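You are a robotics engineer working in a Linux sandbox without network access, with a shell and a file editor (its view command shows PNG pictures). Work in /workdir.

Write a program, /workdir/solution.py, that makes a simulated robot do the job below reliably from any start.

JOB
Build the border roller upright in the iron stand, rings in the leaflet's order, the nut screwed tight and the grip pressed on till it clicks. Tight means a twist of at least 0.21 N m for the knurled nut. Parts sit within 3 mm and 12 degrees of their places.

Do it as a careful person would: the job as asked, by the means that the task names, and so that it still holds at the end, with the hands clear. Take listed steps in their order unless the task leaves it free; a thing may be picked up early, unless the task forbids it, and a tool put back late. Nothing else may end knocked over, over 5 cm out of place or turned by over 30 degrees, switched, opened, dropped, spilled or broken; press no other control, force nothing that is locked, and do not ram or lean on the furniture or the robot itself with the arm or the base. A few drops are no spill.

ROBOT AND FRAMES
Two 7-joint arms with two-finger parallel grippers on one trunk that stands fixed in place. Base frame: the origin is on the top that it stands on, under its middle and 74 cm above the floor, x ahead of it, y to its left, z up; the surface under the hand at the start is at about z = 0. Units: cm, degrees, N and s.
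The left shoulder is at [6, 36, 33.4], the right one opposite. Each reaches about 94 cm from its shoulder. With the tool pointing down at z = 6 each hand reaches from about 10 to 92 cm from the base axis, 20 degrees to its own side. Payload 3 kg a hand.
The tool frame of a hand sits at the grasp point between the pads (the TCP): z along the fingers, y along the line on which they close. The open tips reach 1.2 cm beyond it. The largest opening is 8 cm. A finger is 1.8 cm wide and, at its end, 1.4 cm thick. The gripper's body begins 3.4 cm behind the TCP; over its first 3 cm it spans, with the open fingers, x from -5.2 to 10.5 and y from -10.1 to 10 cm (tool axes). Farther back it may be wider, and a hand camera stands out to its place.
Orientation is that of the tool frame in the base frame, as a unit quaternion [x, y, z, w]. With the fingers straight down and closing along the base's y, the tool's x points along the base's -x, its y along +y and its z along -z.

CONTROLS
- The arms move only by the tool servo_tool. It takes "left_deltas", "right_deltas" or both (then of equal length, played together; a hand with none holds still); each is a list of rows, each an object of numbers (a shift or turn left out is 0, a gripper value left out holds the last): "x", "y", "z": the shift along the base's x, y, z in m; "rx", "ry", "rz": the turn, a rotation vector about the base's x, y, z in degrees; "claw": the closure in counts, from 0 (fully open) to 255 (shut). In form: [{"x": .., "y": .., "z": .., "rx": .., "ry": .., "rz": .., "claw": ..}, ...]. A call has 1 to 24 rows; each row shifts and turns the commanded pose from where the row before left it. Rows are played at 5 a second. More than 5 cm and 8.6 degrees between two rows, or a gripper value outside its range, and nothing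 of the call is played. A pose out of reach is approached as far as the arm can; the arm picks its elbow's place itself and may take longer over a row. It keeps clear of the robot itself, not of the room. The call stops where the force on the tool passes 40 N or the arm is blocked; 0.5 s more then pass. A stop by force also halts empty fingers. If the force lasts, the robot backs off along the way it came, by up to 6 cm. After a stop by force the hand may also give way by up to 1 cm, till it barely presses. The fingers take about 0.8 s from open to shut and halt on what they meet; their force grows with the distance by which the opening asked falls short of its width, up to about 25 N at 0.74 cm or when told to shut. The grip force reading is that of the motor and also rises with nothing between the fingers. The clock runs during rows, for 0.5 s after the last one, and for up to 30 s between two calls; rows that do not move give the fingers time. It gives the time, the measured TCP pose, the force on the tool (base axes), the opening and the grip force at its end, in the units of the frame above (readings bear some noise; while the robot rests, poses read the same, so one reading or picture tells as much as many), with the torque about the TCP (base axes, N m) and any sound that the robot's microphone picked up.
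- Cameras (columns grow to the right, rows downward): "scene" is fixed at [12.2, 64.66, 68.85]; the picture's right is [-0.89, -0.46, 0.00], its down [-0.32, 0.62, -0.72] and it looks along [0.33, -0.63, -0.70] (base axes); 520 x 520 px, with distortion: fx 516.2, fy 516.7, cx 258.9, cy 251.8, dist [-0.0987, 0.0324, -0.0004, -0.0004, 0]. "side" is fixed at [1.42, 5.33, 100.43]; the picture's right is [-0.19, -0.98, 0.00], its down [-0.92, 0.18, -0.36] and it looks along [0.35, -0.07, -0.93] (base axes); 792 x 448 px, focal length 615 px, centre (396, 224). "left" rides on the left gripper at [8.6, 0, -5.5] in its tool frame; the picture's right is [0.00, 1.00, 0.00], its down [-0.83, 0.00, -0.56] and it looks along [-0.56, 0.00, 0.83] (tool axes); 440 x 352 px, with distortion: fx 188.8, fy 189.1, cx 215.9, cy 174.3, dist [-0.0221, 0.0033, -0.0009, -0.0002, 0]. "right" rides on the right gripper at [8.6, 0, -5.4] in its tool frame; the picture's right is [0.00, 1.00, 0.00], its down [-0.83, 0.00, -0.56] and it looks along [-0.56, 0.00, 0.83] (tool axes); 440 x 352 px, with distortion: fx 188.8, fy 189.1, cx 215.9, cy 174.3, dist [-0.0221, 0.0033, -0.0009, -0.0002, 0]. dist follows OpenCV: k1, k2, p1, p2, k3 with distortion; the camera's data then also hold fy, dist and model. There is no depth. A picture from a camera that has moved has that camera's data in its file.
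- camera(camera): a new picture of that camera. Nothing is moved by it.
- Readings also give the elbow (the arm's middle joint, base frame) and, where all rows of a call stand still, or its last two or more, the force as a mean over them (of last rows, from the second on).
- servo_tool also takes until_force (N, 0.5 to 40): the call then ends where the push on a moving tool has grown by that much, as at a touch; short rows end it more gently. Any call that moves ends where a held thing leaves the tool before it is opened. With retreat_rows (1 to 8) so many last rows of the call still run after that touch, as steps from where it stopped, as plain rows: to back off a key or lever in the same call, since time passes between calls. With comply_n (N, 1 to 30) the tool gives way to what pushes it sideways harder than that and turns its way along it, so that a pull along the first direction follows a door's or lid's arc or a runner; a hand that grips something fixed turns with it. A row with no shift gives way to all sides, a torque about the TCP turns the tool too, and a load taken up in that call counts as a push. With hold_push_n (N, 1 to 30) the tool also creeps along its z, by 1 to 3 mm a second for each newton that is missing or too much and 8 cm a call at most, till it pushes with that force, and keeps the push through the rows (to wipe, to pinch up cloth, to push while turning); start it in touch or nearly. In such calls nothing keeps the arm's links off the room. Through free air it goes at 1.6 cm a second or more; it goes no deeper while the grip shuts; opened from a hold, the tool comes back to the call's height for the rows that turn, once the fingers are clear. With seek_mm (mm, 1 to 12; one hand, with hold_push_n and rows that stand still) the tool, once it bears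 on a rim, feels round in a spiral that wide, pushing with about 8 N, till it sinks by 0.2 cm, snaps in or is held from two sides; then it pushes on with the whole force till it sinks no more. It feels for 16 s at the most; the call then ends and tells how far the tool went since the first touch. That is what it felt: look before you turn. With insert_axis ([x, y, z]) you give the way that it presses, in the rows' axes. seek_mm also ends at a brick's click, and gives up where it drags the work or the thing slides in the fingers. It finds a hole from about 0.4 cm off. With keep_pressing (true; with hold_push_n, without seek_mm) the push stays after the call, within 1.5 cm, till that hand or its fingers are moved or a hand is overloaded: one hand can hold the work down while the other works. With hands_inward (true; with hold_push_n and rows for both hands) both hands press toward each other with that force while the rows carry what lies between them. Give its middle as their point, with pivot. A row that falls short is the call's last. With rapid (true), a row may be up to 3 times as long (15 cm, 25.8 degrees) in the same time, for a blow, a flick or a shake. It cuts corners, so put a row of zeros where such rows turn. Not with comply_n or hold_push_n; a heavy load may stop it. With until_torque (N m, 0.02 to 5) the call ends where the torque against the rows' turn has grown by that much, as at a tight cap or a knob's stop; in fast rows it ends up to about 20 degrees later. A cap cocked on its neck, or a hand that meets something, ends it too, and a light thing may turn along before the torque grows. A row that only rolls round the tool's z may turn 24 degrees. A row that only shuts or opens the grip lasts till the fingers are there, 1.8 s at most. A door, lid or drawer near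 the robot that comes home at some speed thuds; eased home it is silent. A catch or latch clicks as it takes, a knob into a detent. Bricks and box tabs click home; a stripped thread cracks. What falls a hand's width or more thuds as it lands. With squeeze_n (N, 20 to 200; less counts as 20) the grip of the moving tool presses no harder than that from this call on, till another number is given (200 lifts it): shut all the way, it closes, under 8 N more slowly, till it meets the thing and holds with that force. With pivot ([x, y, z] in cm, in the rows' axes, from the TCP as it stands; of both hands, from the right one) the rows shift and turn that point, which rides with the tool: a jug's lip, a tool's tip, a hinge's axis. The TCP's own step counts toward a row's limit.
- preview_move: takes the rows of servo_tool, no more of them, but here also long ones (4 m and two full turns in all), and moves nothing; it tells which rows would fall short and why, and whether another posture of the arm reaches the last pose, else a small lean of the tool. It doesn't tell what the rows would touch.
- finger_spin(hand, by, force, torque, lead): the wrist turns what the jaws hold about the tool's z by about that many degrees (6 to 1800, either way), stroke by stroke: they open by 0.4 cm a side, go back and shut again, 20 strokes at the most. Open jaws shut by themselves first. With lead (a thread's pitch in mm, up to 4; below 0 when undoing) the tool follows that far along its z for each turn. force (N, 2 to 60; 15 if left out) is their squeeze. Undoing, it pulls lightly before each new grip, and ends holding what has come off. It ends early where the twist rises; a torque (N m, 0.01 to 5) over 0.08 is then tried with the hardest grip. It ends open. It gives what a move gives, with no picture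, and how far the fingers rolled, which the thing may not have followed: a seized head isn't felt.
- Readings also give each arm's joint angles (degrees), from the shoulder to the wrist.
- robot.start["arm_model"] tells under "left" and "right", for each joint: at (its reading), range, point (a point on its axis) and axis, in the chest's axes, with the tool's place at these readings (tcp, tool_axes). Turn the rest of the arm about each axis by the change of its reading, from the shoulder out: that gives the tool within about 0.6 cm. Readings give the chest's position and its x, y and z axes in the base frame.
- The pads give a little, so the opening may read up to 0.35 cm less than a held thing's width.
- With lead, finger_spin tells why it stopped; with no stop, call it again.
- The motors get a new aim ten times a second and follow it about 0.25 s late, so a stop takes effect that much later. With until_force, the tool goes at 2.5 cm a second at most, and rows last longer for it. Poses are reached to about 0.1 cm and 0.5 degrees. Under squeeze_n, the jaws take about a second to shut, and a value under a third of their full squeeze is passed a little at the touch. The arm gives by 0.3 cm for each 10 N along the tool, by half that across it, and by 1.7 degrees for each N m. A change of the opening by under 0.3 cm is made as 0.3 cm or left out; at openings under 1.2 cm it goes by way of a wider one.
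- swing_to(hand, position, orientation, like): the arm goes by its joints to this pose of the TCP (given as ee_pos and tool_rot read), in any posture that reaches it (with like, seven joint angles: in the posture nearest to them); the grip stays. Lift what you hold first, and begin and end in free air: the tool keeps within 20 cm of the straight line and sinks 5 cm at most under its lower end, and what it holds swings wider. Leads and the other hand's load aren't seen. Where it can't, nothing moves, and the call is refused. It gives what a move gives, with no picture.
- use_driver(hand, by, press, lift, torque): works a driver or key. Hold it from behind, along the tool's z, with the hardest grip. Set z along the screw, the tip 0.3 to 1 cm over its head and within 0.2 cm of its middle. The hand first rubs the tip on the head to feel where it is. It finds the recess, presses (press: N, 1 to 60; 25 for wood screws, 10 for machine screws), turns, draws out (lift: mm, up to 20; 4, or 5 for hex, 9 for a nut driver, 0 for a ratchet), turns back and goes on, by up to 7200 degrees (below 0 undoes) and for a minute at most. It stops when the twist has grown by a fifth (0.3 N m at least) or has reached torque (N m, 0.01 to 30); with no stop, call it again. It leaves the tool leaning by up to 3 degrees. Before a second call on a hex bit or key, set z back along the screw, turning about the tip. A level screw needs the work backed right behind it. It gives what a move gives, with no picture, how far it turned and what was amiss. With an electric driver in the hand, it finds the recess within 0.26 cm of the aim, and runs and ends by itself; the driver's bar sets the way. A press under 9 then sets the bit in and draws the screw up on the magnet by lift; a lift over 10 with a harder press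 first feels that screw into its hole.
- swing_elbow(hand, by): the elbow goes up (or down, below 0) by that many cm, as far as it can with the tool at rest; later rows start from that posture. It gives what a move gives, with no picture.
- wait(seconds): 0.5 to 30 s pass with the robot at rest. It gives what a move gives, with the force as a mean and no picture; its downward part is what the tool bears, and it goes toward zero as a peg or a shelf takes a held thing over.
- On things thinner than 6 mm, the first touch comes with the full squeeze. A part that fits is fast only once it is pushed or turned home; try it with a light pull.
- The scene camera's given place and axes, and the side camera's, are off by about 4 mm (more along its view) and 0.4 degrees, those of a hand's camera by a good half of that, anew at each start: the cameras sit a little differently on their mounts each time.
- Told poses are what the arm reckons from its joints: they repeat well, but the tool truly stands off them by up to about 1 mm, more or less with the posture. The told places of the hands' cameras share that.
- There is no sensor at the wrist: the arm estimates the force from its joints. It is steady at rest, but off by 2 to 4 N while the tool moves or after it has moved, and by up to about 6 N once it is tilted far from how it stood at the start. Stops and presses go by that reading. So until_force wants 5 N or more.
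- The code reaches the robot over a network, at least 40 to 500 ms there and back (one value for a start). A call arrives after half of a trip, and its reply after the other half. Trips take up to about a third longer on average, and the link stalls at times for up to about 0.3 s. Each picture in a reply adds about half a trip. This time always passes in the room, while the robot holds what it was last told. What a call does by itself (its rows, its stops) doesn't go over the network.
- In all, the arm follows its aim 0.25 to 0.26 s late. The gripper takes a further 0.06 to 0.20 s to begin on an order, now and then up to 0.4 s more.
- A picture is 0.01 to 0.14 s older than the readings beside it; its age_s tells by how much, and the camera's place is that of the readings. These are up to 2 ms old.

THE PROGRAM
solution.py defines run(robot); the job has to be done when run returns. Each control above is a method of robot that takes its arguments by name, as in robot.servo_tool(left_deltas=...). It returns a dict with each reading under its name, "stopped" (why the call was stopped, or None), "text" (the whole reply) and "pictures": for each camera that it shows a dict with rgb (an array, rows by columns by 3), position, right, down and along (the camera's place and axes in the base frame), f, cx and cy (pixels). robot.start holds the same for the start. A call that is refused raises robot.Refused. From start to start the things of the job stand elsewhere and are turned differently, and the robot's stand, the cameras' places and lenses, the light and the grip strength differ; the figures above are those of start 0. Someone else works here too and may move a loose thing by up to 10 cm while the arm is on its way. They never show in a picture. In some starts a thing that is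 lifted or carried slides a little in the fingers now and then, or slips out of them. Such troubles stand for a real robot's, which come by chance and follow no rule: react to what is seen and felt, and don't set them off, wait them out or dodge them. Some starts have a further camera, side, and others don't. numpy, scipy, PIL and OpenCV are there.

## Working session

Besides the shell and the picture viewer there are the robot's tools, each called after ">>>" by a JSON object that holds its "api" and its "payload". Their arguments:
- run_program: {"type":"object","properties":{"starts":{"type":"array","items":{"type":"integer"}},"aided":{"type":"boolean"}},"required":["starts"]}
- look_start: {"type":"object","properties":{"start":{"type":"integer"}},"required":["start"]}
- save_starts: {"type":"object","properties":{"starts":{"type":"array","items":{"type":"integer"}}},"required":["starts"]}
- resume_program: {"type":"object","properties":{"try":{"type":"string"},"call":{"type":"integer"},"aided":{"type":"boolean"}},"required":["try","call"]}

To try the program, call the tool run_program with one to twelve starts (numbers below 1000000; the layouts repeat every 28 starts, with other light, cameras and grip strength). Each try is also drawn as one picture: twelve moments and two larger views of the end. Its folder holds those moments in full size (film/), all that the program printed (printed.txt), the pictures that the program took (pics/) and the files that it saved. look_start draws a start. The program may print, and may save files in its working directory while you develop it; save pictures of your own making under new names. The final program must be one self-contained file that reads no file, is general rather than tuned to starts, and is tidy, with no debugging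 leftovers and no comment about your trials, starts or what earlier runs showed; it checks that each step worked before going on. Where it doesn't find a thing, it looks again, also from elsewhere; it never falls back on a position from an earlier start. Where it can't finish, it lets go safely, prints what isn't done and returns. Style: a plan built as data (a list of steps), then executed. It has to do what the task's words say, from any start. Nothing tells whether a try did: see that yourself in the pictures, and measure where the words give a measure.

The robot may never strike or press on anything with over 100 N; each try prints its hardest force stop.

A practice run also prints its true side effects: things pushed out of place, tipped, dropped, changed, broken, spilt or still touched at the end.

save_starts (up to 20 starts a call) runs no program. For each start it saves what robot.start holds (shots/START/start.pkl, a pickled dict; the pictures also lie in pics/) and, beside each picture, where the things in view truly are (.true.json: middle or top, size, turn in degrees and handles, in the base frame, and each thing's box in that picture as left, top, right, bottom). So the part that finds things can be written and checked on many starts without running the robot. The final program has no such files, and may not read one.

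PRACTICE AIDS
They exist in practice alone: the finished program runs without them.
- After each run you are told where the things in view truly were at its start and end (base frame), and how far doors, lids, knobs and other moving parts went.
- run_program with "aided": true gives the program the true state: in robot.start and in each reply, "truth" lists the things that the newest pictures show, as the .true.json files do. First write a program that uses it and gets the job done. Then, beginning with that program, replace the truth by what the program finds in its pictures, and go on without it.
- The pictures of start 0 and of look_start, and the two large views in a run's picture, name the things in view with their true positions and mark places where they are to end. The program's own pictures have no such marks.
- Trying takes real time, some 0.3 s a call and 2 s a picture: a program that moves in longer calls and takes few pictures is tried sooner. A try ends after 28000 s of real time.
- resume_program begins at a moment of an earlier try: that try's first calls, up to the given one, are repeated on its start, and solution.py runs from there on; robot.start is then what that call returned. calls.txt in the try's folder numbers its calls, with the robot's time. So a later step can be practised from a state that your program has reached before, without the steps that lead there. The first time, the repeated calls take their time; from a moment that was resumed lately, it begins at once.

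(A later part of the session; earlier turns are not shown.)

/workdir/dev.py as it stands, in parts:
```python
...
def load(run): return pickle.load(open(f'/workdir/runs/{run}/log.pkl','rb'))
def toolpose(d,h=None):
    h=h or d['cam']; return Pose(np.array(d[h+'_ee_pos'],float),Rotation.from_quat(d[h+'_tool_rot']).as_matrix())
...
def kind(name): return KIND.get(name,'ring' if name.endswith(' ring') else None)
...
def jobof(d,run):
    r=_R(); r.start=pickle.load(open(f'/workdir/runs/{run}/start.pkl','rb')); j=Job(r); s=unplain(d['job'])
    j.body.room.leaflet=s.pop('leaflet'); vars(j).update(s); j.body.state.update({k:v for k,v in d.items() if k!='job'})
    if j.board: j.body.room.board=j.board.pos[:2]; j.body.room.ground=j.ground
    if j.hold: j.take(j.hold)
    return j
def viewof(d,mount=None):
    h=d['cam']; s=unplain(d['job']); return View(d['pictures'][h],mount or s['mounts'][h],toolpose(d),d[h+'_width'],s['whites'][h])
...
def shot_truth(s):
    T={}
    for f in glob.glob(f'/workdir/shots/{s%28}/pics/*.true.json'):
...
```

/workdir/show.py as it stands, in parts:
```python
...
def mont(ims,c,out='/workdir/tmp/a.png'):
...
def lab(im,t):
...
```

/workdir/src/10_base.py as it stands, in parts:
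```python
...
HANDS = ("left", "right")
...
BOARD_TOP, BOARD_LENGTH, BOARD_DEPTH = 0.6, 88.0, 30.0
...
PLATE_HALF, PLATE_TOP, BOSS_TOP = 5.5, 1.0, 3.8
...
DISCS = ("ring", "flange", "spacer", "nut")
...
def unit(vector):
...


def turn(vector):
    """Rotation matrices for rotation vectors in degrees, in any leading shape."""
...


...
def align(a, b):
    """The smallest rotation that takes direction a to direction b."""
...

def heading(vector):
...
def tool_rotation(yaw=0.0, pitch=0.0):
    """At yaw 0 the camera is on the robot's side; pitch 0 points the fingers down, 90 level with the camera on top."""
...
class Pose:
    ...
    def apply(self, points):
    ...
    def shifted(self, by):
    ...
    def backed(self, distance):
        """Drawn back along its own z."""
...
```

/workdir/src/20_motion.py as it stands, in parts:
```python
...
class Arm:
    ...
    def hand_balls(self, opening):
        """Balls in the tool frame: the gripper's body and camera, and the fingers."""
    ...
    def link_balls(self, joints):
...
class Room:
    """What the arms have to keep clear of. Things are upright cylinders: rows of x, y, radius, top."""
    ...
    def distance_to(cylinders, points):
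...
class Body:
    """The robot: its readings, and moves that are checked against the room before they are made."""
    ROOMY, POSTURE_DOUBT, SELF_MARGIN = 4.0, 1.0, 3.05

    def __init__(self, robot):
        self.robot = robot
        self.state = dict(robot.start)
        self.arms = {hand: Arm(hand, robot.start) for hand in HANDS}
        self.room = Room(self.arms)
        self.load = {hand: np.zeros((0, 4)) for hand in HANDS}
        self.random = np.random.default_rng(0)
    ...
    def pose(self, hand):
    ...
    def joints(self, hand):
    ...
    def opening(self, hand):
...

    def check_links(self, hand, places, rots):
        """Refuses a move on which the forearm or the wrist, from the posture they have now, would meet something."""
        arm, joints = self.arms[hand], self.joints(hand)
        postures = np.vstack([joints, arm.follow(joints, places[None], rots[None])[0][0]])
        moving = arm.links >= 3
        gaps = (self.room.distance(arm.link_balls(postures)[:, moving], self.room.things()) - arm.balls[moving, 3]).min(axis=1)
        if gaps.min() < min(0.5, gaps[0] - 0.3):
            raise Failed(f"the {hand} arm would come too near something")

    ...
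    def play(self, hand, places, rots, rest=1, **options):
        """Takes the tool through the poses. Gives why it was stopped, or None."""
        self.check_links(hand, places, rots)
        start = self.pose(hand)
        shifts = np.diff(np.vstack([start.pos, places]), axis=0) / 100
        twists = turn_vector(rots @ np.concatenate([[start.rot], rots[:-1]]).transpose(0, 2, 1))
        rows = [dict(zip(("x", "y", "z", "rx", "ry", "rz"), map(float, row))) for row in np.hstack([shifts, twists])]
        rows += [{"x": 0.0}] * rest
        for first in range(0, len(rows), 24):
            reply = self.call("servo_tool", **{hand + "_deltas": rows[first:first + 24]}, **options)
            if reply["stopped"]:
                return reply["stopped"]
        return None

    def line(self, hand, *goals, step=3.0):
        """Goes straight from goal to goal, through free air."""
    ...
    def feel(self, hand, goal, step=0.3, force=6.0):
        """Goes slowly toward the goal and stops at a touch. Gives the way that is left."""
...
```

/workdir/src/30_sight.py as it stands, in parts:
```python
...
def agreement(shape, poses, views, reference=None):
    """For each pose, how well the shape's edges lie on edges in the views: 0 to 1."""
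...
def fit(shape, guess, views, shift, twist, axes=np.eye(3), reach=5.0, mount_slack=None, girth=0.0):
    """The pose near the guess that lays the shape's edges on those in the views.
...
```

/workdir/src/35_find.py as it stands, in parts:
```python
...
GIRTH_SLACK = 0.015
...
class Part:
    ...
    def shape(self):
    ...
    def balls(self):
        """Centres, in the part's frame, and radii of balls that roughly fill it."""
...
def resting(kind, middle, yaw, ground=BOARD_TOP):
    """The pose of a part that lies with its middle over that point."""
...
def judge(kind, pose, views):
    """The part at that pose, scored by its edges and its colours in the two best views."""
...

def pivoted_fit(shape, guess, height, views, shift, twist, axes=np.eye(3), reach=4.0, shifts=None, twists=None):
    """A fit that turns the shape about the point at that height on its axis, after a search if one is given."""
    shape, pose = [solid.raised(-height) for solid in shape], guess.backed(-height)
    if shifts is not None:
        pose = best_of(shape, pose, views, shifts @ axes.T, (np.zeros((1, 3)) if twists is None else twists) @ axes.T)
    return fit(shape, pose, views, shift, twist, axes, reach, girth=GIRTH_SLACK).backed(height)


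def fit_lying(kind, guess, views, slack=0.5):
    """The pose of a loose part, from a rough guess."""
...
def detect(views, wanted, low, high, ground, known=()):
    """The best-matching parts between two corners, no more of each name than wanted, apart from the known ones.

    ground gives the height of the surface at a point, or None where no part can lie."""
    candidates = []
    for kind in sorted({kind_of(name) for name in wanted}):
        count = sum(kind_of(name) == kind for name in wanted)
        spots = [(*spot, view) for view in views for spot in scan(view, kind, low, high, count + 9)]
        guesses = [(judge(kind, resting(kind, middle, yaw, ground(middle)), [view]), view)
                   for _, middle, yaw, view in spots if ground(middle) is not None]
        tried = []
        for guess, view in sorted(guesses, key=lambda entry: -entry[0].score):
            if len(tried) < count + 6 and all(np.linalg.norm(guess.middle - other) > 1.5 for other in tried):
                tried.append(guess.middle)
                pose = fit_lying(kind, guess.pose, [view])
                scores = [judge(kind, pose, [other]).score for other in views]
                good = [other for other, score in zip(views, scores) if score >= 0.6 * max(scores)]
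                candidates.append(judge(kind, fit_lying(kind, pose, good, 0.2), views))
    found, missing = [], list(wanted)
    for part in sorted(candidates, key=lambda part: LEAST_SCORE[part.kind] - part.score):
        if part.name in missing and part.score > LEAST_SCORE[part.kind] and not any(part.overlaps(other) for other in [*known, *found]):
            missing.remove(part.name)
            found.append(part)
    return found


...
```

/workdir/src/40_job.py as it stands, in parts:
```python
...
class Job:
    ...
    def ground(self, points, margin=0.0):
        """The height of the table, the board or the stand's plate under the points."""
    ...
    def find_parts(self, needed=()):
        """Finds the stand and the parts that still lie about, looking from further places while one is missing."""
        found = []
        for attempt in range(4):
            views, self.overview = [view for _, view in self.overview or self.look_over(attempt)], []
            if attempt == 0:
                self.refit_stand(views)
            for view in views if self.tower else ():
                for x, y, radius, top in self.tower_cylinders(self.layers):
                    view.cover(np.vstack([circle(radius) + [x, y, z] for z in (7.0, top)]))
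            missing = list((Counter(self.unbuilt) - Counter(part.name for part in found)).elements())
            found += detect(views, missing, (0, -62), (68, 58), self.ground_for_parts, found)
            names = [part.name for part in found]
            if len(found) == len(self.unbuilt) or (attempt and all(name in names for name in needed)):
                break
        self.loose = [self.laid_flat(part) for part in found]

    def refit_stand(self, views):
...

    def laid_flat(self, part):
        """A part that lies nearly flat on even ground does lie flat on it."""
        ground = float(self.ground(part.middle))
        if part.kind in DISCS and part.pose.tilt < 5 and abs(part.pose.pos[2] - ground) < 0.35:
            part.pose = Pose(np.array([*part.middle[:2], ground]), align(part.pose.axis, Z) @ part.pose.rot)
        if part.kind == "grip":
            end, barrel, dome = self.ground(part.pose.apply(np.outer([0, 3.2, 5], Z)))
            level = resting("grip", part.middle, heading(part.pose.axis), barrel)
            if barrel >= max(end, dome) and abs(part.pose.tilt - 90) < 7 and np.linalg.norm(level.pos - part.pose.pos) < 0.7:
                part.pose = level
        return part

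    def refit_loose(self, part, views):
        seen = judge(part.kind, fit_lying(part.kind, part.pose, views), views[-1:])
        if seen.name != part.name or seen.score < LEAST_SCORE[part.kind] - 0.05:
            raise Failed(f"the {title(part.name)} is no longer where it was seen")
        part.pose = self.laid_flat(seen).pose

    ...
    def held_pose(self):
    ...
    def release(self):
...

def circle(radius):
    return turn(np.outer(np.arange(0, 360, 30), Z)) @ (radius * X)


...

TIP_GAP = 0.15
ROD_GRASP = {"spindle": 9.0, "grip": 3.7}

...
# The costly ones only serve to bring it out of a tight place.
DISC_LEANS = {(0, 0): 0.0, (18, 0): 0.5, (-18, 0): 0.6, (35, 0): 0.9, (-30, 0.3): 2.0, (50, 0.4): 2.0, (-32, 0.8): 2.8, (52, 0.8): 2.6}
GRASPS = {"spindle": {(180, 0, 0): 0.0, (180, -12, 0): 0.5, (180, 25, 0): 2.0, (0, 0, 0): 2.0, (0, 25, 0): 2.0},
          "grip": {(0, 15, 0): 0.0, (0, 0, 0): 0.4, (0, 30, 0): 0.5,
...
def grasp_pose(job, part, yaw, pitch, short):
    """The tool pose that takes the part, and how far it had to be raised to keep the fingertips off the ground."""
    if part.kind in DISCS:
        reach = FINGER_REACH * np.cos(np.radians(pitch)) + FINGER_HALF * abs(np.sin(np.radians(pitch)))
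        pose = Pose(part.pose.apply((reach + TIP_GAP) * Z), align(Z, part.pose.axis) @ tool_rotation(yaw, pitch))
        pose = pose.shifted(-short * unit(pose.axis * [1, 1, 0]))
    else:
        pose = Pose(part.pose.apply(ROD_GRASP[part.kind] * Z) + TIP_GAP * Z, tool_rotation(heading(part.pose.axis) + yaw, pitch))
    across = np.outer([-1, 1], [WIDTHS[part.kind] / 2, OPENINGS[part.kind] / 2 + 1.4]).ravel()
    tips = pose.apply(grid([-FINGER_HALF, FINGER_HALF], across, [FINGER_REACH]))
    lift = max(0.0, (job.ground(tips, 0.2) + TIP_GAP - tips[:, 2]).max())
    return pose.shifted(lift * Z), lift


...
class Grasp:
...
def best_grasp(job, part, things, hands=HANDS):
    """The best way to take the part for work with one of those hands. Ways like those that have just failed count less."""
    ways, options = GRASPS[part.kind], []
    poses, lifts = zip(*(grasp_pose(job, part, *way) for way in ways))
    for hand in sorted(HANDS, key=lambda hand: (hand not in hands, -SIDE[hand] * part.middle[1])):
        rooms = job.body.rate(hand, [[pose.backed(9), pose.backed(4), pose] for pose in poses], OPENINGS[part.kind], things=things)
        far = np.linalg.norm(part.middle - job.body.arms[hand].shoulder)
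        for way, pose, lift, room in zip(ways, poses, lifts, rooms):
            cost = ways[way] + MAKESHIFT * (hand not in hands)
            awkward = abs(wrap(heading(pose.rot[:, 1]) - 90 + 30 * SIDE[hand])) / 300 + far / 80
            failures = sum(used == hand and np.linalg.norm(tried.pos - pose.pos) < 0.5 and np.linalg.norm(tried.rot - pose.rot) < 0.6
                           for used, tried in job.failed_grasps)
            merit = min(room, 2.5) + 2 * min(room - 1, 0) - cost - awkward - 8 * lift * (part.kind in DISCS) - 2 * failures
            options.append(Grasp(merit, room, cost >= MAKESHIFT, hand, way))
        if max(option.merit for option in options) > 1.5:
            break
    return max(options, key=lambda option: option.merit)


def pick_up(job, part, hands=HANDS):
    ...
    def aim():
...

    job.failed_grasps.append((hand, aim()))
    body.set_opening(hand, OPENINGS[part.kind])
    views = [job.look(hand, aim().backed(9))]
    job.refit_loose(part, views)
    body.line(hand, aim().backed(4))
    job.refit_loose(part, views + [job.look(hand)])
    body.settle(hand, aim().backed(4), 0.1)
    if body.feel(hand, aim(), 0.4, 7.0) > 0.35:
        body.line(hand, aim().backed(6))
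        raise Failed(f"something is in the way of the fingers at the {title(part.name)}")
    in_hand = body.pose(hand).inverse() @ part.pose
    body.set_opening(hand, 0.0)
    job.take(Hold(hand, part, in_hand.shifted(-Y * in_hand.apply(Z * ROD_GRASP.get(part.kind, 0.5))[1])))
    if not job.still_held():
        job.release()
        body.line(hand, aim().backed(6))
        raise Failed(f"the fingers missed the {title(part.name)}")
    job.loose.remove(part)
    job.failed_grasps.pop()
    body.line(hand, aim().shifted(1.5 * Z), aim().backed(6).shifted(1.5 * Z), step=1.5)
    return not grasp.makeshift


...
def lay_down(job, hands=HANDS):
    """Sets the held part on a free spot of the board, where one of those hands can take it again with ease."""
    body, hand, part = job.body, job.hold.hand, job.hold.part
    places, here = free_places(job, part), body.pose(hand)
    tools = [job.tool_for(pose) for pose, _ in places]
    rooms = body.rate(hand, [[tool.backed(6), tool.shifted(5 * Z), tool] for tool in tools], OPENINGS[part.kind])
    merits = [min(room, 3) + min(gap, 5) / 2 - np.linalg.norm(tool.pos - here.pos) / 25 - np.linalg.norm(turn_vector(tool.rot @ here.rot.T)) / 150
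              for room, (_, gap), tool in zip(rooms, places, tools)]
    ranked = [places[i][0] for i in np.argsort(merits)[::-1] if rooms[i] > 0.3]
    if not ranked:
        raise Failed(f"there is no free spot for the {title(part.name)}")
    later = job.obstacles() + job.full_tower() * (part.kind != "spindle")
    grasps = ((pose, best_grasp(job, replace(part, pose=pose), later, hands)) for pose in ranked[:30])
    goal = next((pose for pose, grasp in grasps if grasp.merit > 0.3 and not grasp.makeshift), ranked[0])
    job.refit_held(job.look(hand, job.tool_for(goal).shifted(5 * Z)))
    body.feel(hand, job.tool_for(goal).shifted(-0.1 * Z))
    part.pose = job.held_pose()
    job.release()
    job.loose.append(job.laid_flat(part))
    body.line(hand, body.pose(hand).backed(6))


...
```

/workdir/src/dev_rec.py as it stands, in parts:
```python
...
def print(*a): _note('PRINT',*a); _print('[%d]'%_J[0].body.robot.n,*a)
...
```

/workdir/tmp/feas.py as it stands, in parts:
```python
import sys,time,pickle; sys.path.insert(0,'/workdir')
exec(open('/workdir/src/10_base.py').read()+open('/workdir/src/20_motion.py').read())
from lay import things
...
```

```bash
cd /workdir && sed -n '/STEP thread spacer 3/,$p' runs/026_start86/notes.txt | cut -c1-230 | grep -v -e 'parts ' -e ' stand '| head -50
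```

```text
STEP thread spacer 3 call 228 clock 428 cpu 42 real 457
  grasp spacer [ 8.24 24.22  0.58] merit -5.2 room -0.2 left (-75, 50, 0.4) MAKESHIFT
  grasp spacer [ 17.18 -28.98   1.  ] merit -1.2 room 1.2 right (30, 50, 0.4) MAKESHIFT
  grasp spacer [ 17.18 -28.98   1.  ] merit -1.2 room 1.2 right (30, 50, 0.4) MAKESHIFT
  judge spacer 0.86
  loose spacer [ 17.02 -29.04   0.93] tilt 13 err [-0.18 -0.14 -0.07] yaw 104.0 tilt 0
PRINT Trying to thread spacer 3: the right arm would come too near something.
  grasp spacer [ 16.93 -29.31   0.41] merit -9.3 room 0.3 right (15, 50, 0.4) MAKESHIFT
  grasp spacer [ 8.25 24.24  0.6 ] merit -5.1 room -0.2 left (-75, 50, 0.4) MAKESHIFT
  grasp spacer [ 8.25 24.24  0.6 ] merit -5.1 room -0.2 left (-75, 50, 0.4) MAKESHIFT
PRINT Trying to thread spacer 3: no free way for the left hand.
  grasp spacer [ 16.92 -29.32   0.42] merit -8.9 room 0.2 right (15, 50, 0.4) MAKESHIFT
  grasp spacer [ 8.16 24.27  0.5 ] merit -5.7 room -0.2 right (-60, 50, 0.4) MAKESHIFT
  grasp spacer [ 8.16 24.27  0.5 ] merit -5.7 room -0.2 right (-60, 50, 0.4) MAKESHIFT
  judge spacer 0.80
  loose spacer [ 8.07 23.96  0.48] tilt 17 err [-0.03 -0.24  0.08] yaw -117.0 tilt 0
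  judge spacer 0.82
  loose spacer [ 8.05 23.99  0.36] tilt 24 err [-0.05 -0.21 -0.04] yaw -117.0 tilt 0
   [271] thread/fetch/pick_up/settle/play []   [] stopped in row 1 (right hand): the force on the tool passed its limit at 40 N (the readings are from after the [1.0, -1.9, -0.2]
   [274] thread/fetch/pick_up/settle/play []   [] stopped in row 1 (right hand): the force on the tool passed its limit at 49 N (the readings are from after the [2.1, -0.2, -1.2]
   [275] thread/fetch/pick_up/feel/play []   [] stopped in row 2 (right hand): touch's lin [1.9, -2.1, 1.7]
PRINT Trying to thread spacer 3: something is in the way of the fingers at the spacer.
  grasp spacer [ 16.9  -29.32   0.39] merit -9.1 room 0.2 right (15, 50, 0.4) MAKESHIFT
  grasp spacer [ 8.21 24.22  0.58] merit -5.5 room 0.5 left (-45, 50, 0.4) MAKESHIFT
  grasp spacer [ 8.21 24.22  0.58] merit -5.5 room 0.5 left (-45, 50, 0.4) MAKESHIFT
  judge spacer 0.86
  loose spacer [ 8.13 24.16  0.4 ] tilt 0 err [ 0.03 -0.04  0.  ] yaw -117.0 tilt 0
  judge spacer 0.89
  loose spacer [ 8.09 24.22  0.4 ] tilt 0 err [-0.01  0.02  0.  ] yaw -117.0 tilt 0
   [304] thread/fetch/pick_up/feel/play ["left hand out of reach, approached as far as the arm can: row 8 (row 8: the arm would meet the robot's body; s"]   []  [-2.8, -1.5, 0.4]
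PRINT Trying to thread spacer 3: something is in the way of the fingers at the spacer.
  grasp spacer [ 16.93 -29.34   0.41] merit -8.7 room 0.3 right (15, 50, 0.4) MAKESHIFT
  grasp spacer [ 8.18 24.3   0.51] merit -7.2 room -0.2 left (-75, 50, 0.4) MAKESHIFT
  grasp spacer [ 8.18 24.3   0.51] merit -7.2 room -0.2 left (-75, 50, 0.4) MAKESHIFT
PRINT Trying to thread spacer 3: no free way for the left hand.
PRINT Not done: thread spacer 3; thread ring 4; thread spacer 4; thread ring 5; thread the upper flange; set the nut on the stud; screw the nut tight; set the grip on the stud; press the grip on till it clicks; take the hands clea
```

```bash
cd /workdir && python3 t_calls.py 026_start111 349 355 v | cut -c1-420; python3 t_calls.py 026_start86 299 305 v | cut -c1-420; python3 - <<'E'
from dev import *
ims=[]
for run,calls in (('026_start86',(231,302)),('026_start111',(350,)),('026_start90',(273,285,290))):
    L=load(run)
    for c in calls:
        d=min(L,key=lambda d:abs(d['call']-c)); ims.append(lab(cv2.resize(d['pictures'][d['cam']]['rgb'],None,fx=1.2,fy=1.2),f"{run} {d['call']} {d['cam']}"))
mont(ims,3)
E
```

```text
349 servo_tool right thread/fetch/pick_up/line/play 4 [-1.  4. -3.] [13.27, 22.22, 4.06] [49.6, 39.3, 29.9, 119.5, 147.1, 21.4, -3.3] [-2.4, -0.5, 0.6] None
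     ["right joints allow a turn about the tool's z of: [150.0, -240.0]", 'stops so far: 5, the hardest at 48 N']
350 camera right thread/fetch/pick_up 0  None None None None
     ['taken']
351 servo_tool right thread/fetch/pick_up/settle/play 1 [ 0.  -0.1  0. ] [13.3, 22.13, 4.07] [49.5, 39.2, 29.9, 119.7, 147.1, 21.5, -3.3] [-1.7, -0.5, 0.3] None
     ["right joints allow a turn about the tool's z of: [150.0, -240.0]", 'stops so far: 5, the hardest at 48 N']
352 servo_tool right thread/fetch/pick_up/feel/play 11 [-0.8  3.  -2.5] [12.59, 25.11, 1.65] [53.7, 45.4, 27.7, 112.1, 148.1, 20.3, -4.5] [-1.5, 0.2, -1.7] None
     ["right joints allow a turn about the tool's z of: [20.0, 0.0]", 'stops so far: 5, the hardest at 48 N']
353 servo_tool right thread/fetch/pick_up/set_opening 2 [0. 0. 0.] [12.56, 25.11, 1.66] [54.0, 45.3, 27.6, 111.8, 148.3, 19.6, -4.5] [-1.1, 0.7, -1.1] None
     ["right joints allow a turn about the tool's z of: [30.0, 0.0]", 'stops so far: 5, the hardest at 48 N']
354 servo_tool right thread/fetch/pick_up/line/play 8 [ 1.2 -4.5  5.1] [12.52, 25.06, 2.27] [52.8, 44.8, 28.7, 112.4, 149.4, 19.7, -5.5] [-1.7, 1.2, -1.3] None
     ["right hand out of reach, approached as far as the arm can: row 1 (row 1: the arm would meet the robot's body; short by 0.7 cm and 0.0 degrees)", "right joints allow a turn about the tool's z of: [10.0, 0.0]", 'stops so far: 5, the hardest at 48 N']
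355 servo_tool right empty_hands/lay_down/travel/line/play 7 [13.6 -3.3  5. ] [26.18, 21.84, 7.33] [31.9, 39.9, 37.9, 116.6, 116.0, 15.9, 17.5] [-1.3, 0.6, 0.8] None
     ["right joints allow a turn about the tool's z of: [170.0, -240.0]", 'stops so far: 5, the hardest at 48 N']
299 servo_tool left thread/fetch/pick_up/travel/line/play 18 [-26.6 -28.3 -29.3] [13.34, 17.82, 6.65] [14.6, 23.5, 40.3, 152.3, -6.5, 69.0, 25.7] [-2.7, -0.3, 0.2] None
     ["left joints allow a turn about the tool's z of: [280.0, -100.0]", 'stops so far: 2, the hardest at 49 N']
300 camera left thread/fetch/pick_up 0  None None None None
     ['taken']
301 servo_tool left thread/fetch/pick_up/line/play 4 [-2.8  3.9 -2.5] [10.68, 21.71, 4.28] [9.1, 18.2, 42.9, 165.8, -4.7, 50.3, 16.0] [-2.0, -0.9, 0.1] None
     ["left joints allow a turn about the tool's z of: [270.0, -110.0]", 'stops so far: 2, the hardest at 49 N']
302 camera left thread/fetch/pick_up 0  None None None None
     ['taken']
303 servo_tool left thread/fetch/pick_up/settle/play 1 [-0.1  0.  -0.1] [10.53, 21.76, 4.17] [9.3, 18.5, 42.7, 165.9, -4.9, 50.0, 16.2] [-3.7, -1.4, -0.4] None
     ["left joints allow a turn about the tool's z of: [270.0, -110.0]", 'stops so far: 2, the hardest at 49 N']
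304 servo_tool left thread/fetch/pick_up/feel/play 11 [-2.2  2.2 -2.6] [8.9, 23.37, 2.25] [11.1, 23.6, 38.5, 168.0, -10.7, 44.1, 20.3] [-2.8, -1.5, 0.4] None
     ["left hand out of reach, approached as far as the arm can: row 8 (row 8: the arm would meet the robot's body; short by 0.3 cm and 0.0 degrees)", "left joints allow a turn about the tool's z of: [0.0, 0.0]", 'stops so far: 2, the hardest at 49 N']
305 servo_tool left thread/fetch/pick_up/line/play 4 [ 2.7 -2.7  3.2] [11.61, 20.63, 5.55] [6.9, 16.4, 46.1, 163.8, -3.3, 54.9, 15.2] [-3.5, -0.8, -0.5] None
     ["left joints allow a turn about the tool's z of: [270.0, -110.0]", 'stops so far: 2, the hardest at 49 N']
```

View /workdir/tmp/a.png

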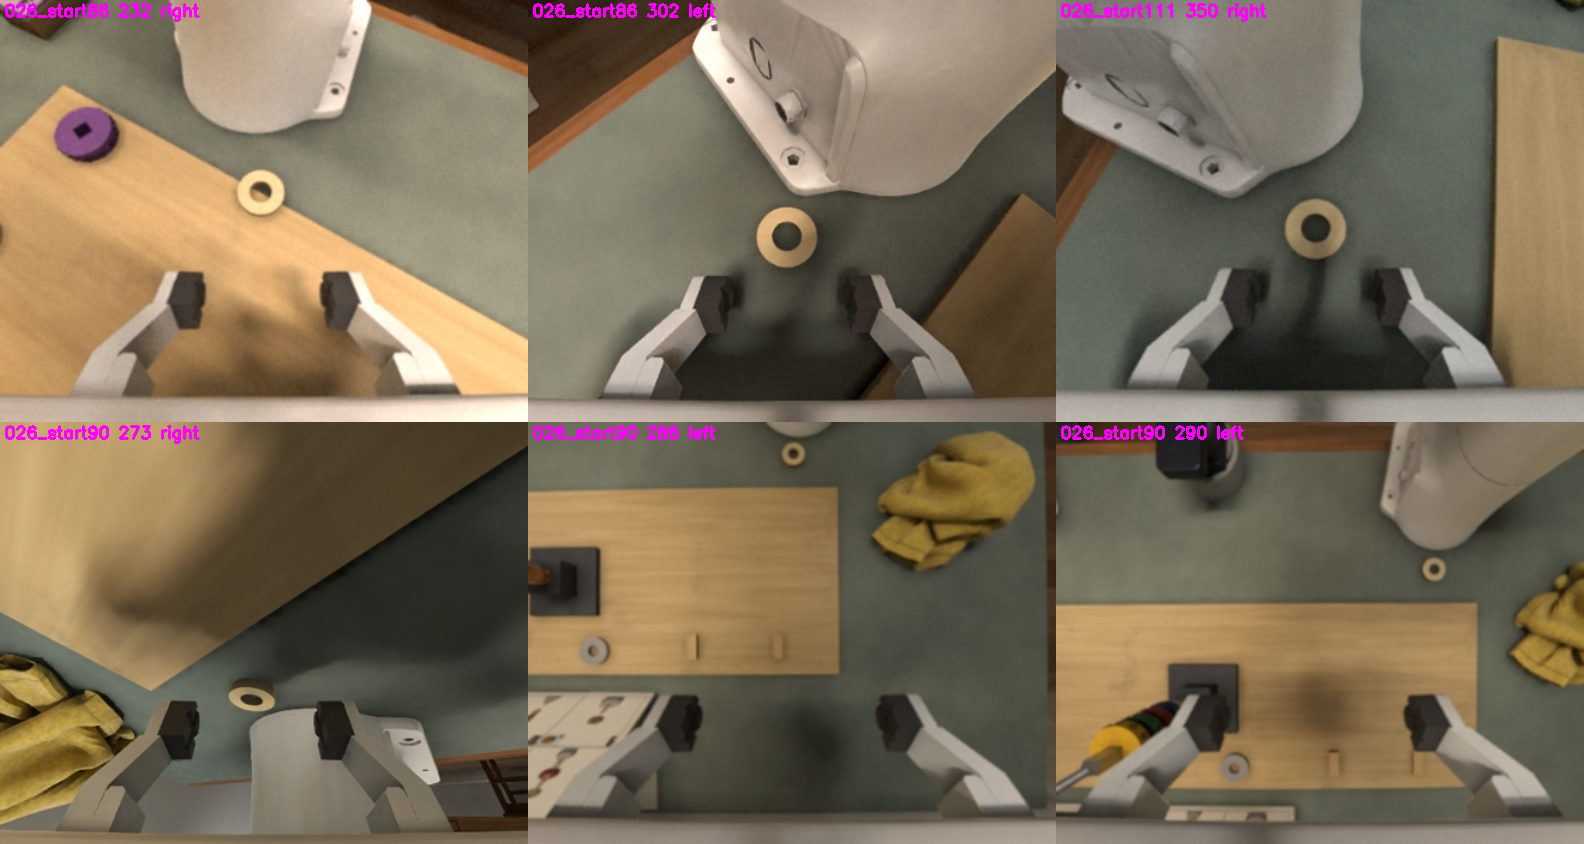

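```bash
cd /workdir && cat t_near.py | head -40; cat exp_prev.py | head -50; cat > t1.py <<'E'
from dev import *
for run,n,hand in (('026_start111',354,'right'),('026_start111',353,'right'),('026_start86',304,'left')):
    C=pickle.load(open(f'runs/{run}/calls.pkl','rb')); L=load(run); job=jobof(min(L,key=lambda d:abs(d['call']-n)),run); b=job.body
    for c in C[:n]: b.state.update(c[3])
    arm=b.arms[hand]; p=b.pose(hand); body,fing=arm.hand_balls(b.opening(hand)); allb=np.vstack([body,fing]); c=p.apply(allb[:,:3]); r=allb[:,3]
    g=Room.distance_to(b.room.columns,c)-r; i=g.argmin(); print(run,n,'column',g[i].round(2),allb[i],c[i],'fingers',g[-4:])
    for h in HANDS:
        a=b.arms[h]; lb=a.link_balls(b.joints(h)); m=a.links<=1; G=np.linalg.norm(c[:,None]-lb[m],axis=2)-r[:,None]-a.balls[m,3]; i,k=np.unravel_index(G.argmin(),G.shape); print('   links of',h,G.min().round(2),allb[i],lb[m][k])
    lb=arm.link_balls(b.joints(hand)); m=arm.links>=3; print('   arm to columns',(Room.distance_to(b.room.columns,lb[m])-arm.balls[m,3]).min())
E
python3 t1.py
```

```text
from dev import *
for R in sys.argv[1:]:
  L=load(R)
  for i,d in enumerate(L):
    if d['tag'].endswith('put_on_stud'):
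        j=jobof(d,R); v=viewof(d); near=abs(j.held_pose().pos[2]-23.2)<.5 and np.linalg.norm(j.held_pose().pos[:2]-j.tower.pos[:2])<.6
        if not near or i>125: continue
        t0=j.tower.pos.copy(); h0=j.held_pose().pos
        j.refit_held(v)
        p,sc=fit_tower(j.layers,j.tower,[v]); tip=p.apply(21*Z); lat=unit(v.tool.rot[:,1]*[1,1,0]); dep=np.cross(lat,Z)
        print(i,d['cam'],j.hold.part.name,'tower moved lat %.2f dep %.2f sc %.2f'%((tip-t0)@lat,(tip-t0)@dep,sc),'held moved lat %.2f dep %.2f'%((j.held_pose().pos-h0)@lat,(j.held_pose().pos-h0)@dep))

import pickle,time,re
def rows_for(start,goals):
    rows=[]
    for g in goals:
        d=(g.pos-start.pos)/100; t=turn_vector(g.rot@start.rot.T); rows.append(dict(zip(("x","y","z","rx","ry","rz"),map(float,[*d,*t])))); start=g
    return rows
def run(robot):
    job=Job(robot); b=job.body; clear_the_view(job); out=[]
    b.set_opening('right',5.2); b.set_opening('left',5.2)
    def ask(hand,goals,tag):
        try: r=robot.preview_move(**{hand+'_deltas':rows_for(b.pose(hand),goals)}); txt=r['text']
        except robot.Refused as e: txt='REFUSED '+str(e)
        out.append((tag,hand,txt,[(g.pos,g.rot) for g in goals],{k:v for k,v in b.state.items() if k not in('pictures','truth')}))
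    try:
        b.travel('right',Pose(np.array([30.,5,20]),tool_rotation(30)))
        c=np.array([6,36,1.6])
        for head in (-80,-58,-35):
            d=turn(Z*head)@X
            for pitch in (-24,-18,0,18,35,45,55,62):
                for dy in (-45,-30,-15,0,15,30,45):
                    rot=tool_rotation(head+dy+(180 if pitch<=0 else 0),pitch)
                    ask('right',[Pose(c+24*d+8*Z+4*X,rot)]+[Pose(c+k*d,rot) for k in np.arange(20,9,-.5)],('column',head,pitch,dy))
        c=np.array([0,0,1.6])
        for hand in ('right','left'):
            if hand=='left': b.travel('left',Pose(np.array([30.,5,20]),tool_rotation(-30)))
            for head in (0,34,60):
                d=turn(Z*head)@X
                for pitch in (-18,0,18,35,55):
                    for dy in (-40,-20,0,20,40):
                        rot=tool_rotation(head+dy+(180 if pitch<=0 else 0),pitch)
                        ask(hand,[Pose(c+22*d+8*Z+4*X,rot)]+[Pose(c+k*d,rot) for k in np.arange(18,7,-.5)],('centre',head,pitch,dy))
    finally: pickle.dump(out,open('prev.pkl','wb')); pickle.dump(robot.start,open('start.pkl','wb'))
    b.set_opening('right',5.2)
    for yaw,pitch in [(-150,p) for p in (35,45,50,55,60,65,70)]+[(30,p) for p in (-18,-24,-28,-32)]:
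        p=Pose(np.array([30.,5 if pitch>0 else 3,7]),tool_rotation(yaw+(60 if pitch>0 else -30),pitch))
        try: b.travel('right',p.shifted(5*Z)); b.line('right',p)
        except Failed as e: print(pitch,e); continue
        b.feel('right',p.shifted(-6*Z),0.2,5.0); q=b.pose('right')
        print(pitch,'touch height',q.pos[2]-.6,'finger',1.2*np.cos(np.radians(pitch))+.9*abs(np.sin(np.radians(pitch))),b.state['stopped'][:60] if b.state['stopped'] else None,b.state['right_moment'],b.state['right_force'])
        if pitch in(60,-28): b.call('camera',camera='scene')
        b.line('right',p.shifted(3*Z))
026_start111 354 column 3.09 [ 9.6 -1.3 -6.1  0.9] [10.99 25.76 13.59] fingers [3.68 5.04 5.02 6.57]
   links of left 4.13 [ 9.6 -1.3 -6.1  0.9] [ 5.99 36.   15.4 ]
   links of right 40.5 [  0.    0.  -13.5   4.8] [  5.99 -36.    15.4 ]
   arm to columns 12.532367706298828
026_start111 353 column 2.98 [ 9.6 -1.3 -6.1  0.9] [10.99 25.89 12.97] fingers [3.67 5.03 4.99 6.53]
   links of left 4.14 [ 9.6 -1.3 -6.1  0.9] [ 5.99 36.   15.4 ]
   links of right 40.72 [  0.    0.  -13.5   4.8] [  5.99 -36.    15.4 ]
   arm to columns 12.297746658325195
026_start86 304 column 2.68 [ 9.6  1.3 -6.1  0.9] [ 8.75 25.38 13.52] fingers [6.43 7.84 2.96 4.06]
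   links of left 3.74 [ 9.6  1.3 -6.1  0.9] [ 6.   36.01 15.4 ]
   links of right 40.04 [  0.    0.  -13.5   4.8] [  8.11 -28.78  33.4 ]
   arm to columns 11.209709167480469
```

```bash
cd /workdir && sed -n '/STEP make room/,/STEP thread ring 1/p' runs/026_start111/notes.txt | cut -c1-200; cat > t_moved.py <<'E'
from dev import *
import os
for run in sorted(os.listdir('runs')):
    if not any(run.startswith(p) for p in sys.argv[1:]): continue
    try: L=load(run)
    except Exception: continue
    s=int(run.split('start')[1]); T=shot_truth(s); seen=set()
    for d in L:
        for t in d.get('truth') or []:
            if not kind(t['name']) or t['centre'][2]>3: continue
            c=np.array(t['centre']); o=min((u for u in T if u['name']==t['name']),key=lambda u:np.linalg.norm(c-u['centre'])); dd=np.linalg.norm((c-o['centre'])[:2])
            key=(t['name'],tuple((c[:2]/1.5).round()))
            if dd>.8 and key not in seen: seen.add(key); print(run,d['call'],d['tag'][-28:],t['name'],o['centre'],'->',t['centre'],'%.1f'%dd,'tilt',t['tilt'])
E
python3 t_moved.py 022 026
```

```text
STEP make room round the stand call 42 clock 72 cpu 22 real 101
  grasp spacer [42.88 21.91  1.  ] merit 1.8 room 2.7 left (0, 0, 0) 
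  grasp spacer [42.88 21.91  1.  ] merit 1.8 room 2.7 left (0, 0, 0) 
  grasp spacer [ 39.58 -11.19   1.  ] merit 1.8 room 4.1 right (30, 0, 0) 
  grasp spacer [ 39.58 -11.19   1.  ] merit 1.8 room 4.1 right (30, 0, 0) 
  grasp nut [45.64 -9.38  1.1 ] merit 1.8 room 2.8 right (30, 0, 0) 
  grasp nut [45.64 -9.38  1.1 ] merit 1.8 room 3.2 right (30, 0, 0) 
STEP set the spindle in the stand call 42 clock 72 cpu 23 real 106
  grasp spindle [47.63 27.96  2.27] merit 1.3 room 3.9 right (180, 0, 0) 
  judge spindle 0.64
  loose spindle [47.48 28.08  2.22] tilt 89 err [-0.02  0.08  0.02] yaw -133.0 tilt 90
  judge spindle 0.66
  loose spindle [47.48 28.07  2.22] tilt 89 err [-0.02  0.07  0.02] yaw -133.0 tilt 90
  fit_held score 0.58
  held [-8.92 -0.07  0.34] [ 1.   -0.   -0.04] tilt 26.4 yaw -11 err [-0.3   0.18  0.08] yaw -14.0 tilt 28
  stand True [45.37  4.29  0.6 ] 76.0 ['0.51'] err [ 0.07 -0.11 -0.  ] yaw 76.0 tilt 0
  fit_held score 0.75
  held [-8.88 -0.09 -0.04] [ 1. -0.  0.] tilt 2.5 yaw -11 err [-0.14  0.16 -0.04] yaw -14.0 tilt 2
   [63] erect_spindle/feel/play []   [] stopped in row 6 (right hand): touch's lin [-2.5, 1.4, 4.6]
   [64] erect_spindle/press_down []   [] stopped in row 3 (right hand): it sank and bears again, or is held from two sides; the commanded pose is now t [-1.4, 0.8, 4.3]
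STEP see that the spindle stands call 66 clock 135 cpu 25 real 165
  fit_tower score 0.61 tilt 0.1
  tower [45.16  4.45  1.6 ] err [-0.14  0.05 -0.  ] yaw -14.0 tilt 0
STEP thread the lower flange call 70 clock 144 cpu 25 real 172
  grasp flange [37.52 25.4   1.  ] merit 1.6 room 2.2 left (-30, 0, 0) 
  grasp flange [ 30.54 -32.87   1.  ] merit 1.5 room 5.2 left (-30, 0, 0) 
  grasp flange [37.52 25.4   1.  ] merit 1.6 room 2.2 left (-30, 0, 0) 
  judge flange 0.73
  loose flange [37.5  25.42  1.  ] tilt 0 err [-0.   -0.08  0.  ] yaw -90.0 tilt 0
  judge flange 0.69
  loose flange [37.46 25.46  1.  ] tilt 0 err [-0.04 -0.04  0.  ] yaw -90.0 tilt 0
  fit_held score 0.68
  held [-0.16 -0.04  1.15] [ 0.01 -0.   -1.  ] tilt 0.7 yaw -4 err [ 0.04 -0.15  0.14] yaw -94.0 tilt 0
  fit_tower score 0.56 tilt 0.1
  tower [45.35  4.35  1.6 ] err [ 0.05 -0.05 -0.  ] yaw -14.0 tilt 0
  fit_held score 0.70
  held [-0.16 -0.04  1.15] [ 0.01 -0.   -1.  ] tilt 0.1 yaw -4 err [ 0.06 -0.11  0.08] yaw -94.0 tilt 1
  lowered to 16.72 of 16.60 [0.2, -1.2, 0.5]
  seat flange 0.05 score 0.56 err [ 0.05 -0.05  0.05] yaw -91.0 tilt 0
STEP thread ring 1 call 96 clock 185 cpu 28 real 215
022_start58 59 find_parts/look_over roller spindle [42.5, 18.0, 2.2] -> [20.2, 7.9, 2.1] 24.5 tilt 90
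022_start58 150 find_parts/look_over roller spindle [42.5, 18.0, 2.2] -> [19.8, 8.4, 2.1] 24.6 tilt 90
022_start65 63 find_parts/look_over roller spindle [47.5, 13.0, 2.2] -> [36.9, 21.4, 2.1] 13.5 tilt 90
022_start69 237 thread/fetch/pick_up diamond ring [15.6, 21.8, 0.6] -> [7.3, 17.9, 0.6] 9.2 tilt 0
022_start73 244 thread/fetch/pick_up diamond ring [13.3, 13.3, 0.6] -> [10.0, 22.0, 0.6] 9.3 tilt 0
022_start76 67 find_parts/look_over roller spindle [48.0, 22.2, 2.2] -> [25.0, 27.0, 2.1] 23.5 tilt 90
022_start77 62 find_parts/look_over roller spindle [47.5, 13.0, 2.2] -> [34.9, 20.8, 2.1] 14.8 tilt 90
022_start78 63 find_parts/look_over roller spindle [48.0, 13.4, 2.2] -> [24.9, 6.2, 2.1] 24.2 tilt 90
022_start80 61 find_parts/look_over roller spindle [42.5, 18.0, 2.2] -> [25.9, 22.2, 2.1] 17.1 tilt 90
022_start81 65 find_parts/look_over roller spindle [47.5, 13.0, 2.2] -> [25.1, 25.1, 2.1] 25.5 tilt 90
022_start81 99 find_parts/look_over roller spindle [47.5, 13.0, 2.2] -> [38.4, 24.9, 2.1] 15.0 tilt 90
022_start81 168 find_parts/look_over roller spindle [47.5, 13.0, 2.2] -> [38.0, 25.0, 2.1] 15.3 tilt 90
022_start83 66 find_parts/look_over roller spindle [47.5, 28.0, 2.2] -> [24.8, 8.1, 2.1] 30.2 tilt 90
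022_start83 100 find_parts/look_over roller spindle [47.5, 28.0, 2.2] -> [24.7, 8.1, 2.1] 30.3 tilt 90
026_start111 305 find_parts/look_over iron stand [45.3, 4.4, 2.5] -> [46.3, 3.5, 2.5] 1.3 tilt 0
026_start111 305 find_parts/look_over cross ring [47.2, -29.8, 1.2] -> [48.3, -30.7, 1.2] 1.4 tilt 0
026_start111 305 find_parts/look_over metal flange [30.4, -32.9, 1.0] -> [31.5, -33.8, 1.0] 1.4 tilt 0
026_start111 305 find_parts/look_over knurled nut [45.6, -9.4, 1.1] -> [46.6, -10.3, 1.1] 1.3 tilt 0
026_start111 363 find_parts/look_over wooden spacer [12.3, 26.0, 0.4] -> [25.9, 22.7, 1.0] 14.0 tilt 0
026_start111 516 mount_grip/fetch/pick_up wooden grip [55.2, -21.0, 1.3] -> [43.8, -26.2, 1.9] 12.5 tilt 90
026_start86 61 erect_spindle/fetch/pick_up knurled nut [44.6, -8.2, 1.1] -> [20.9, 7.5, 1.1] 28.4 tilt 0
026_start87 61 erect_spindle/fetch/pick_up knurled nut [50.6, -7.5, 1.1] -> [26.6, 16.3, 1.1] 33.8 tilt 0
026_start87 112 thread/fetch/pick_up bar ring [41.6, -27.7, 1.2] -> [43.0, -22.1, 1.2] 5.8 tilt 0
026_start87 352 find_parts/look_over metal flange [22.7, -28.4, 1.0] -> [27.5, -23.0, 1.0] 7.2 tilt 0
026_start89 79 thread/fetch/pick_up metal flange [36.5, 18.4, 1.0] -> [34.9, 27.5, 1.0] 9.2 tilt 0
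026_start89 437 mount_grip/fetch/pick_up wooden grip [36.2, -41.9, 1.9] -> [35.3, -39.9, 1.9] 2.2 tilt 90
026_start89 449 find_parts/look_over wooden grip [36.2, -41.9, 1.9] -> [36.8, -23.2, 1.9] 18.7 tilt 90
026_start90 273 thread/fetch/pick_up wooden spacer [20.6, 30.2, 0.7] -> [16.5, 35.0, 0.4] 6.3 tilt 0
026_start96 64 erect_spindle/fetch/pick_up bar ring [49.4, 7.5, 1.2] -> [26.1, -25.0, 1.2] 40.0 tilt 0
```

```bash
cd /workdir && python3 - <<'E'
s=open('src/40_job.py').read()
def rep(a,b):
    global s
    assert s.count(a)==1,(s.count(a),a)
    s=s.replace(a,b)
a=s.index('    def laid_flat(self, part):'); b=s.index('    def refit_loose(')
s=s[:a]+'''    def rest_poses(self, part):
        """The poses that a disc can have about where it was seen: flat on the ground, or leaning on an edge of it."""
        radius, middle = part.shape[0].size, part.middle * [1, 1, 0]
        rim, flat = circle(radius, 10), align(part.pose.axis, Z) @ part.pose.rot
        poses = [Pose(middle + level * Z, flat) for level in (0, BOARD_TOP, BOARD_TOP + PLATE_TOP)
                 if self.ground(middle + rim, -0.35).max() - 0.01 < level < self.ground(middle, 0.35) + 0.01]
        low, heights = self.ground(middle, -0.35), self.ground(middle + rim, 0.1)
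        if heights.max() > low:
            uphill = unit(rim[heights > low].mean(axis=0))
            slope = (heights.max() - low) / (radius + max((rim[heights > low] @ uphill).min(), 0))
            poses.append(Pose(middle + (low + slope * radius) * Z, align(Z, Z - slope * uphill) @ flat))
        return poses

    def at_rest(self, part, views):
        """A picture tells little of a part's tilt and height, so it is taken to lie as the ground allows, unless it clearly doesn't."""
        if part.kind in DISCS:
            views = clear_views(part.kind, part.pose, views)
            poses = [fit(part.shape, pose, views, (0.3, 0.3, 0.02), (0.3, 0.3, 5), reach=3, girth=GIRTH_SLACK) for pose in self.rest_poses(part)]
            scores = [agreement(part.shape, [pose], views)[0] for pose in (part.pose, *poses)]
            part.pose = [part.pose, *poses][np.argmax([scores[0] - 0.14, *scores[1:]])]
        if part.kind == "grip":
            end, barrel, dome = self.ground(part.pose.apply(np.outer([0, 3.2, 5], Z)))
            level = resting("grip", part.middle, heading(part.pose.axis), barrel)
            if barrel >= max(end, dome) and abs(part.pose.tilt - 90) < 7 and np.linalg.norm(level.pos - part.pose.pos) < 0.7:
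                part.pose = level
        return part

'''+s[b:]
rep('''            found += detect(views, missing, (0, -62), (68, 58), self.ground_for_parts, found)
''','''            found += [self.at_rest(part, views) for part in detect(views, missing, (0, -62), (68, 58), self.ground_for_parts, found)]
''')
rep('''        self.loose = [self.laid_flat(part) for part in found]
''','''        self.loose = found
''')
rep('''self.laid_flat(seen).pose''','''self.at_rest(seen, views).pose''')
rep('''    part.pose = job.held_pose()
    job.release()
    job.loose.append(job.laid_flat(part))
''','''    part.pose = goal
    job.release()
    job.loose.append(part)
''')
rep('''def circle(radius):
    return turn(np.outer(np.arange(0, 360, 30), Z)) @ (radius * X)''','''def circle(radius, step=30):
    return turn(np.outer(np.arange(0, 360, step), Z)) @ (radius * X)''')
rep('''DISC_LEANS = {(0, 0): 0.0, (18, 0): 0.5, (-18, 0): 0.6, (35, 0): 0.9, (-30, 0.3): 2.0, (50, 0.4): 2.0, (-32, 0.8): 2.8, (52, 0.8): 2.6}''',
'''DISC_LEANS = {(0, 0): 0.0, (18, 0): 0.5, (-18, 0): 0.6, (35, 0): 0.9,
              (-30, 0.3): 2.0, (48, 0.4): 2.0, (-31, 0.8): 2.6, (51, 0.8): 2.4, (-32, 1.2): 3.6, (52, 1.2): 3.2}''')
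rep('''TIP_GAP = 0.15
''','''TIP_GAP, MOST_SHORT = 0.15, 1.4
''')
rep('''        pose = Pose(part.pose.apply((reach + TIP_GAP) * Z), align(Z, part.pose.axis) @ tool_rotation(yaw, pitch))
''','''        up = part.pose.axis if abs(pitch) < 20 else Z
        pose = Pose(part.pose.pos + (reach + TIP_GAP) * up, align(Z, up) @ tool_rotation(yaw, pitch))
''')
rep('''            merit = min(room, 2.5) + 2 * min(room - 1, 0) - cost - awkward - 8 * lift * (part.kind in DISCS) - 2 * failures
''','''            unsure = 8 * (lift + abs(part.pose.axis @ pose.rot[:, 1])) if part.kind in DISCS else 0
            merit = min(room, 2.5) + 2 * min(room - 1, 0) - cost - awkward - unsure - 2 * failures
''')
rep('''    if body.feel(hand, aim(), 0.4, 7.0) > 0.35:
        body.line(hand, aim().backed(6))
''','''    if body.feel(hand, aim(), 0.4, 7.0) > 0.2 and grasp.way[2] and not body.state["stopped"]:
        here = body.pose(hand)
        body.feel(hand, here.shifted(Z * (aim().pos[2] - here.pos[2])), 0.3, 7.0)
    left = aim().pos - body.pose(hand).pos
    if left[2] < -0.3 or np.linalg.norm(left[:2]) > (max(MOST_SHORT - grasp.way[2], 0.35) if grasp.way[2] else 0.35):
        body.line(hand, aim().backed(6))
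''')
rep('''    body.line(hand, aim().shifted(1.5 * Z), aim().backed(6).shifted(1.5 * Z), step=1.5)
''','''    body.line(hand, body.pose(hand).backed(6).shifted(1.5 * Z), step=1.5)
''')
open('src/40_job.py','w').write(s)

s=open('src/35_find.py').read()
rep('''                scores = [judge(kind, pose, [other]).score for other in views]
                good = [other for other, score in zip(views, scores) if score >= 0.6 * max(scores)]
                candidates.append(judge(kind, fit_lying(kind, pose, good, 0.2), views))
''','''                candidates.append(judge(kind, fit_lying(kind, pose, clear_views(kind, pose, views), 0.2), views))
''')
rep('''def pivoted_fit(''','''def clear_views(kind, pose, views):
    """The views in which nothing seems to hide the part."""
    scores = [judge(kind, pose, [view]).score for view in views]
    return [view for view, score in zip(views, scores) if score >= 0.6 * max(scores)]


def pivoted_fit(''')
open('src/35_find.py','w').write(s)

s=open('src/20_motion.py').read()
rep('''    def check_links(self, hand, places, rots):
        """Refuses a move on which the forearm or the wrist, from the posture they have now, would meet something."""
''','''    def check_way(self, hand, places, rots):
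        """Refuses a move on which the arm, from the posture it has now, would meet something, or the gripper's body the ground."""
''')
rep('''        if gaps.min() < min(0.5, gaps[0] - 0.3):
''','''        body = arm.hand_balls(0.0)[0]
        centres = places[:, None] + body[:, :3] @ rots.swapaxes(-1, -2)
        if gaps.min() < min(0.5, gaps[0] - 0.3) or (centres[..., 2] - body[:, 3] - self.room.ground(centres)).min() < -0.25:
''')
rep("self.check_links(hand","self.check_way(hand")
rep("4.0, 1.0, 3.05","4.0, 1.0, 3.2")
open('src/20_motion.py','w').write(s)
E
cat > t_loose.py <<'E'
from dev import *
import os,collections
# replays the two looks before each pick and compares with the truth
E=[]
for run in sorted(os.listdir('runs')):
    if not any(run.startswith(p) for p in sys.argv[1:]): continue
    try: L=load(run)
    except Exception: continue
    for i,d in enumerate(L[:-1]):
        if d['tag'].endswith('pick_up') and L[i+1]['tag'].endswith('pick_up') and L[i+1]['call']-d['call']<4:
            job=jobof(d,run); tp=toolpose(d); aim=tp.apply(9*Z)
            part=min(job.loose,key=lambda p:np.linalg.norm(p.middle-aim))
            if part.kind not in DISCS: continue
            V=[viewof(d),viewof(L[i+1])]
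            t=min((t for t in L[i+1]['truth'] if kind(t['name'])==part.kind),key=lambda t:np.linalg.norm(part.middle-t['centre']))
            try:
                job.refit_loose(part,V[:1]); t1=part.pose.tilt; job.refit_loose(part,V)
            except Failed as e: print(run,d['call'],e); continue
            err=part.middle-t['centre']; E.append(err); free=fit_lying(part.kind,part.pose,V); g=agreement(part.shape,[free],V)[0]-agreement(part.shape,[part.pose],V)[0]
            if abs(part.pose.tilt-t['tilt'])>3 or t['tilt']>3 or np.abs(err).max()>.2 or g>.07: print(run,d['call'],part.name,t['centre'],'tilt true',t['tilt'],'est %.0f %.0f'%(t1,part.pose.tilt),err,'free gain %.2f'%g,len(job.rest_poses(part)))
print(len(E),np.std(E,axis=0),np.abs(E).max(axis=0))
E
python3 t_loose.py 026 022
```

```text
022_start59 314 spacer [21.9, 8.1, 0.8] tilt true 15 est 13 13 [ 0.02  0.09 -0.  ] free gain 0.03 1
022_start61 193 green [20.3, -3.7, 1.0] tilt true 8 est 8 8 [-0.1  -0.11 -0.06] free gain 0.03 2
022_start69 235 the yellow ring is no longer where it was seen
022_start73 242 the yellow ring is no longer where it was seen
022_start73 265 yellow [10.0, 22.0, 0.6] tilt true 0 est 0 0 [ 0.21 -0.1  -0.  ] free gain -0.00 1
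022_start73 320 spacer [16.4, 23.1, 0.9] tilt true 15 est 14 14 [ 0.07  0.   -0.06] free gain 0.00 1
022_start77 178 red [25.2, 22.2, 1.2] tilt true 0 est 0 0 [0.08 0.21 0.02] free gain 0.04 1
022_start77 269 yellow [20.7, 6.4, 1.0] tilt true 10 est 9 9 [ 0.04  0.25 -0.03] free gain 0.03 1
026_start86 268 spacer [8.1, 24.2, 0.4] tilt true 0 est 0 0 [ 0.05 -0.41 -0.  ] free gain 0.00 1
026_start87 110 the blue ring is no longer where it was seen
026_start87 293 spacer [21.9, 8.1, 0.8] tilt true 15 est 14 14 [-0.06 -0.07  0.03] free gain 0.00 1
026_start89 77 the flange is no longer where it was seen
026_start89 220 green [20.3, -3.7, 1.0] tilt true 8 est 9 9 [ 0.08  0.09 -0.03] free gain 0.05 1
026_start90 196 green [19.7, 8.5, 0.9] tilt true 8 est 8 8 [0.09 0.02 0.02] free gain 0.01 2
026_start90 271 the spacer is no longer where it was seen
144 [0.08 0.08 0.01] [0.21 0.41 0.06]
```

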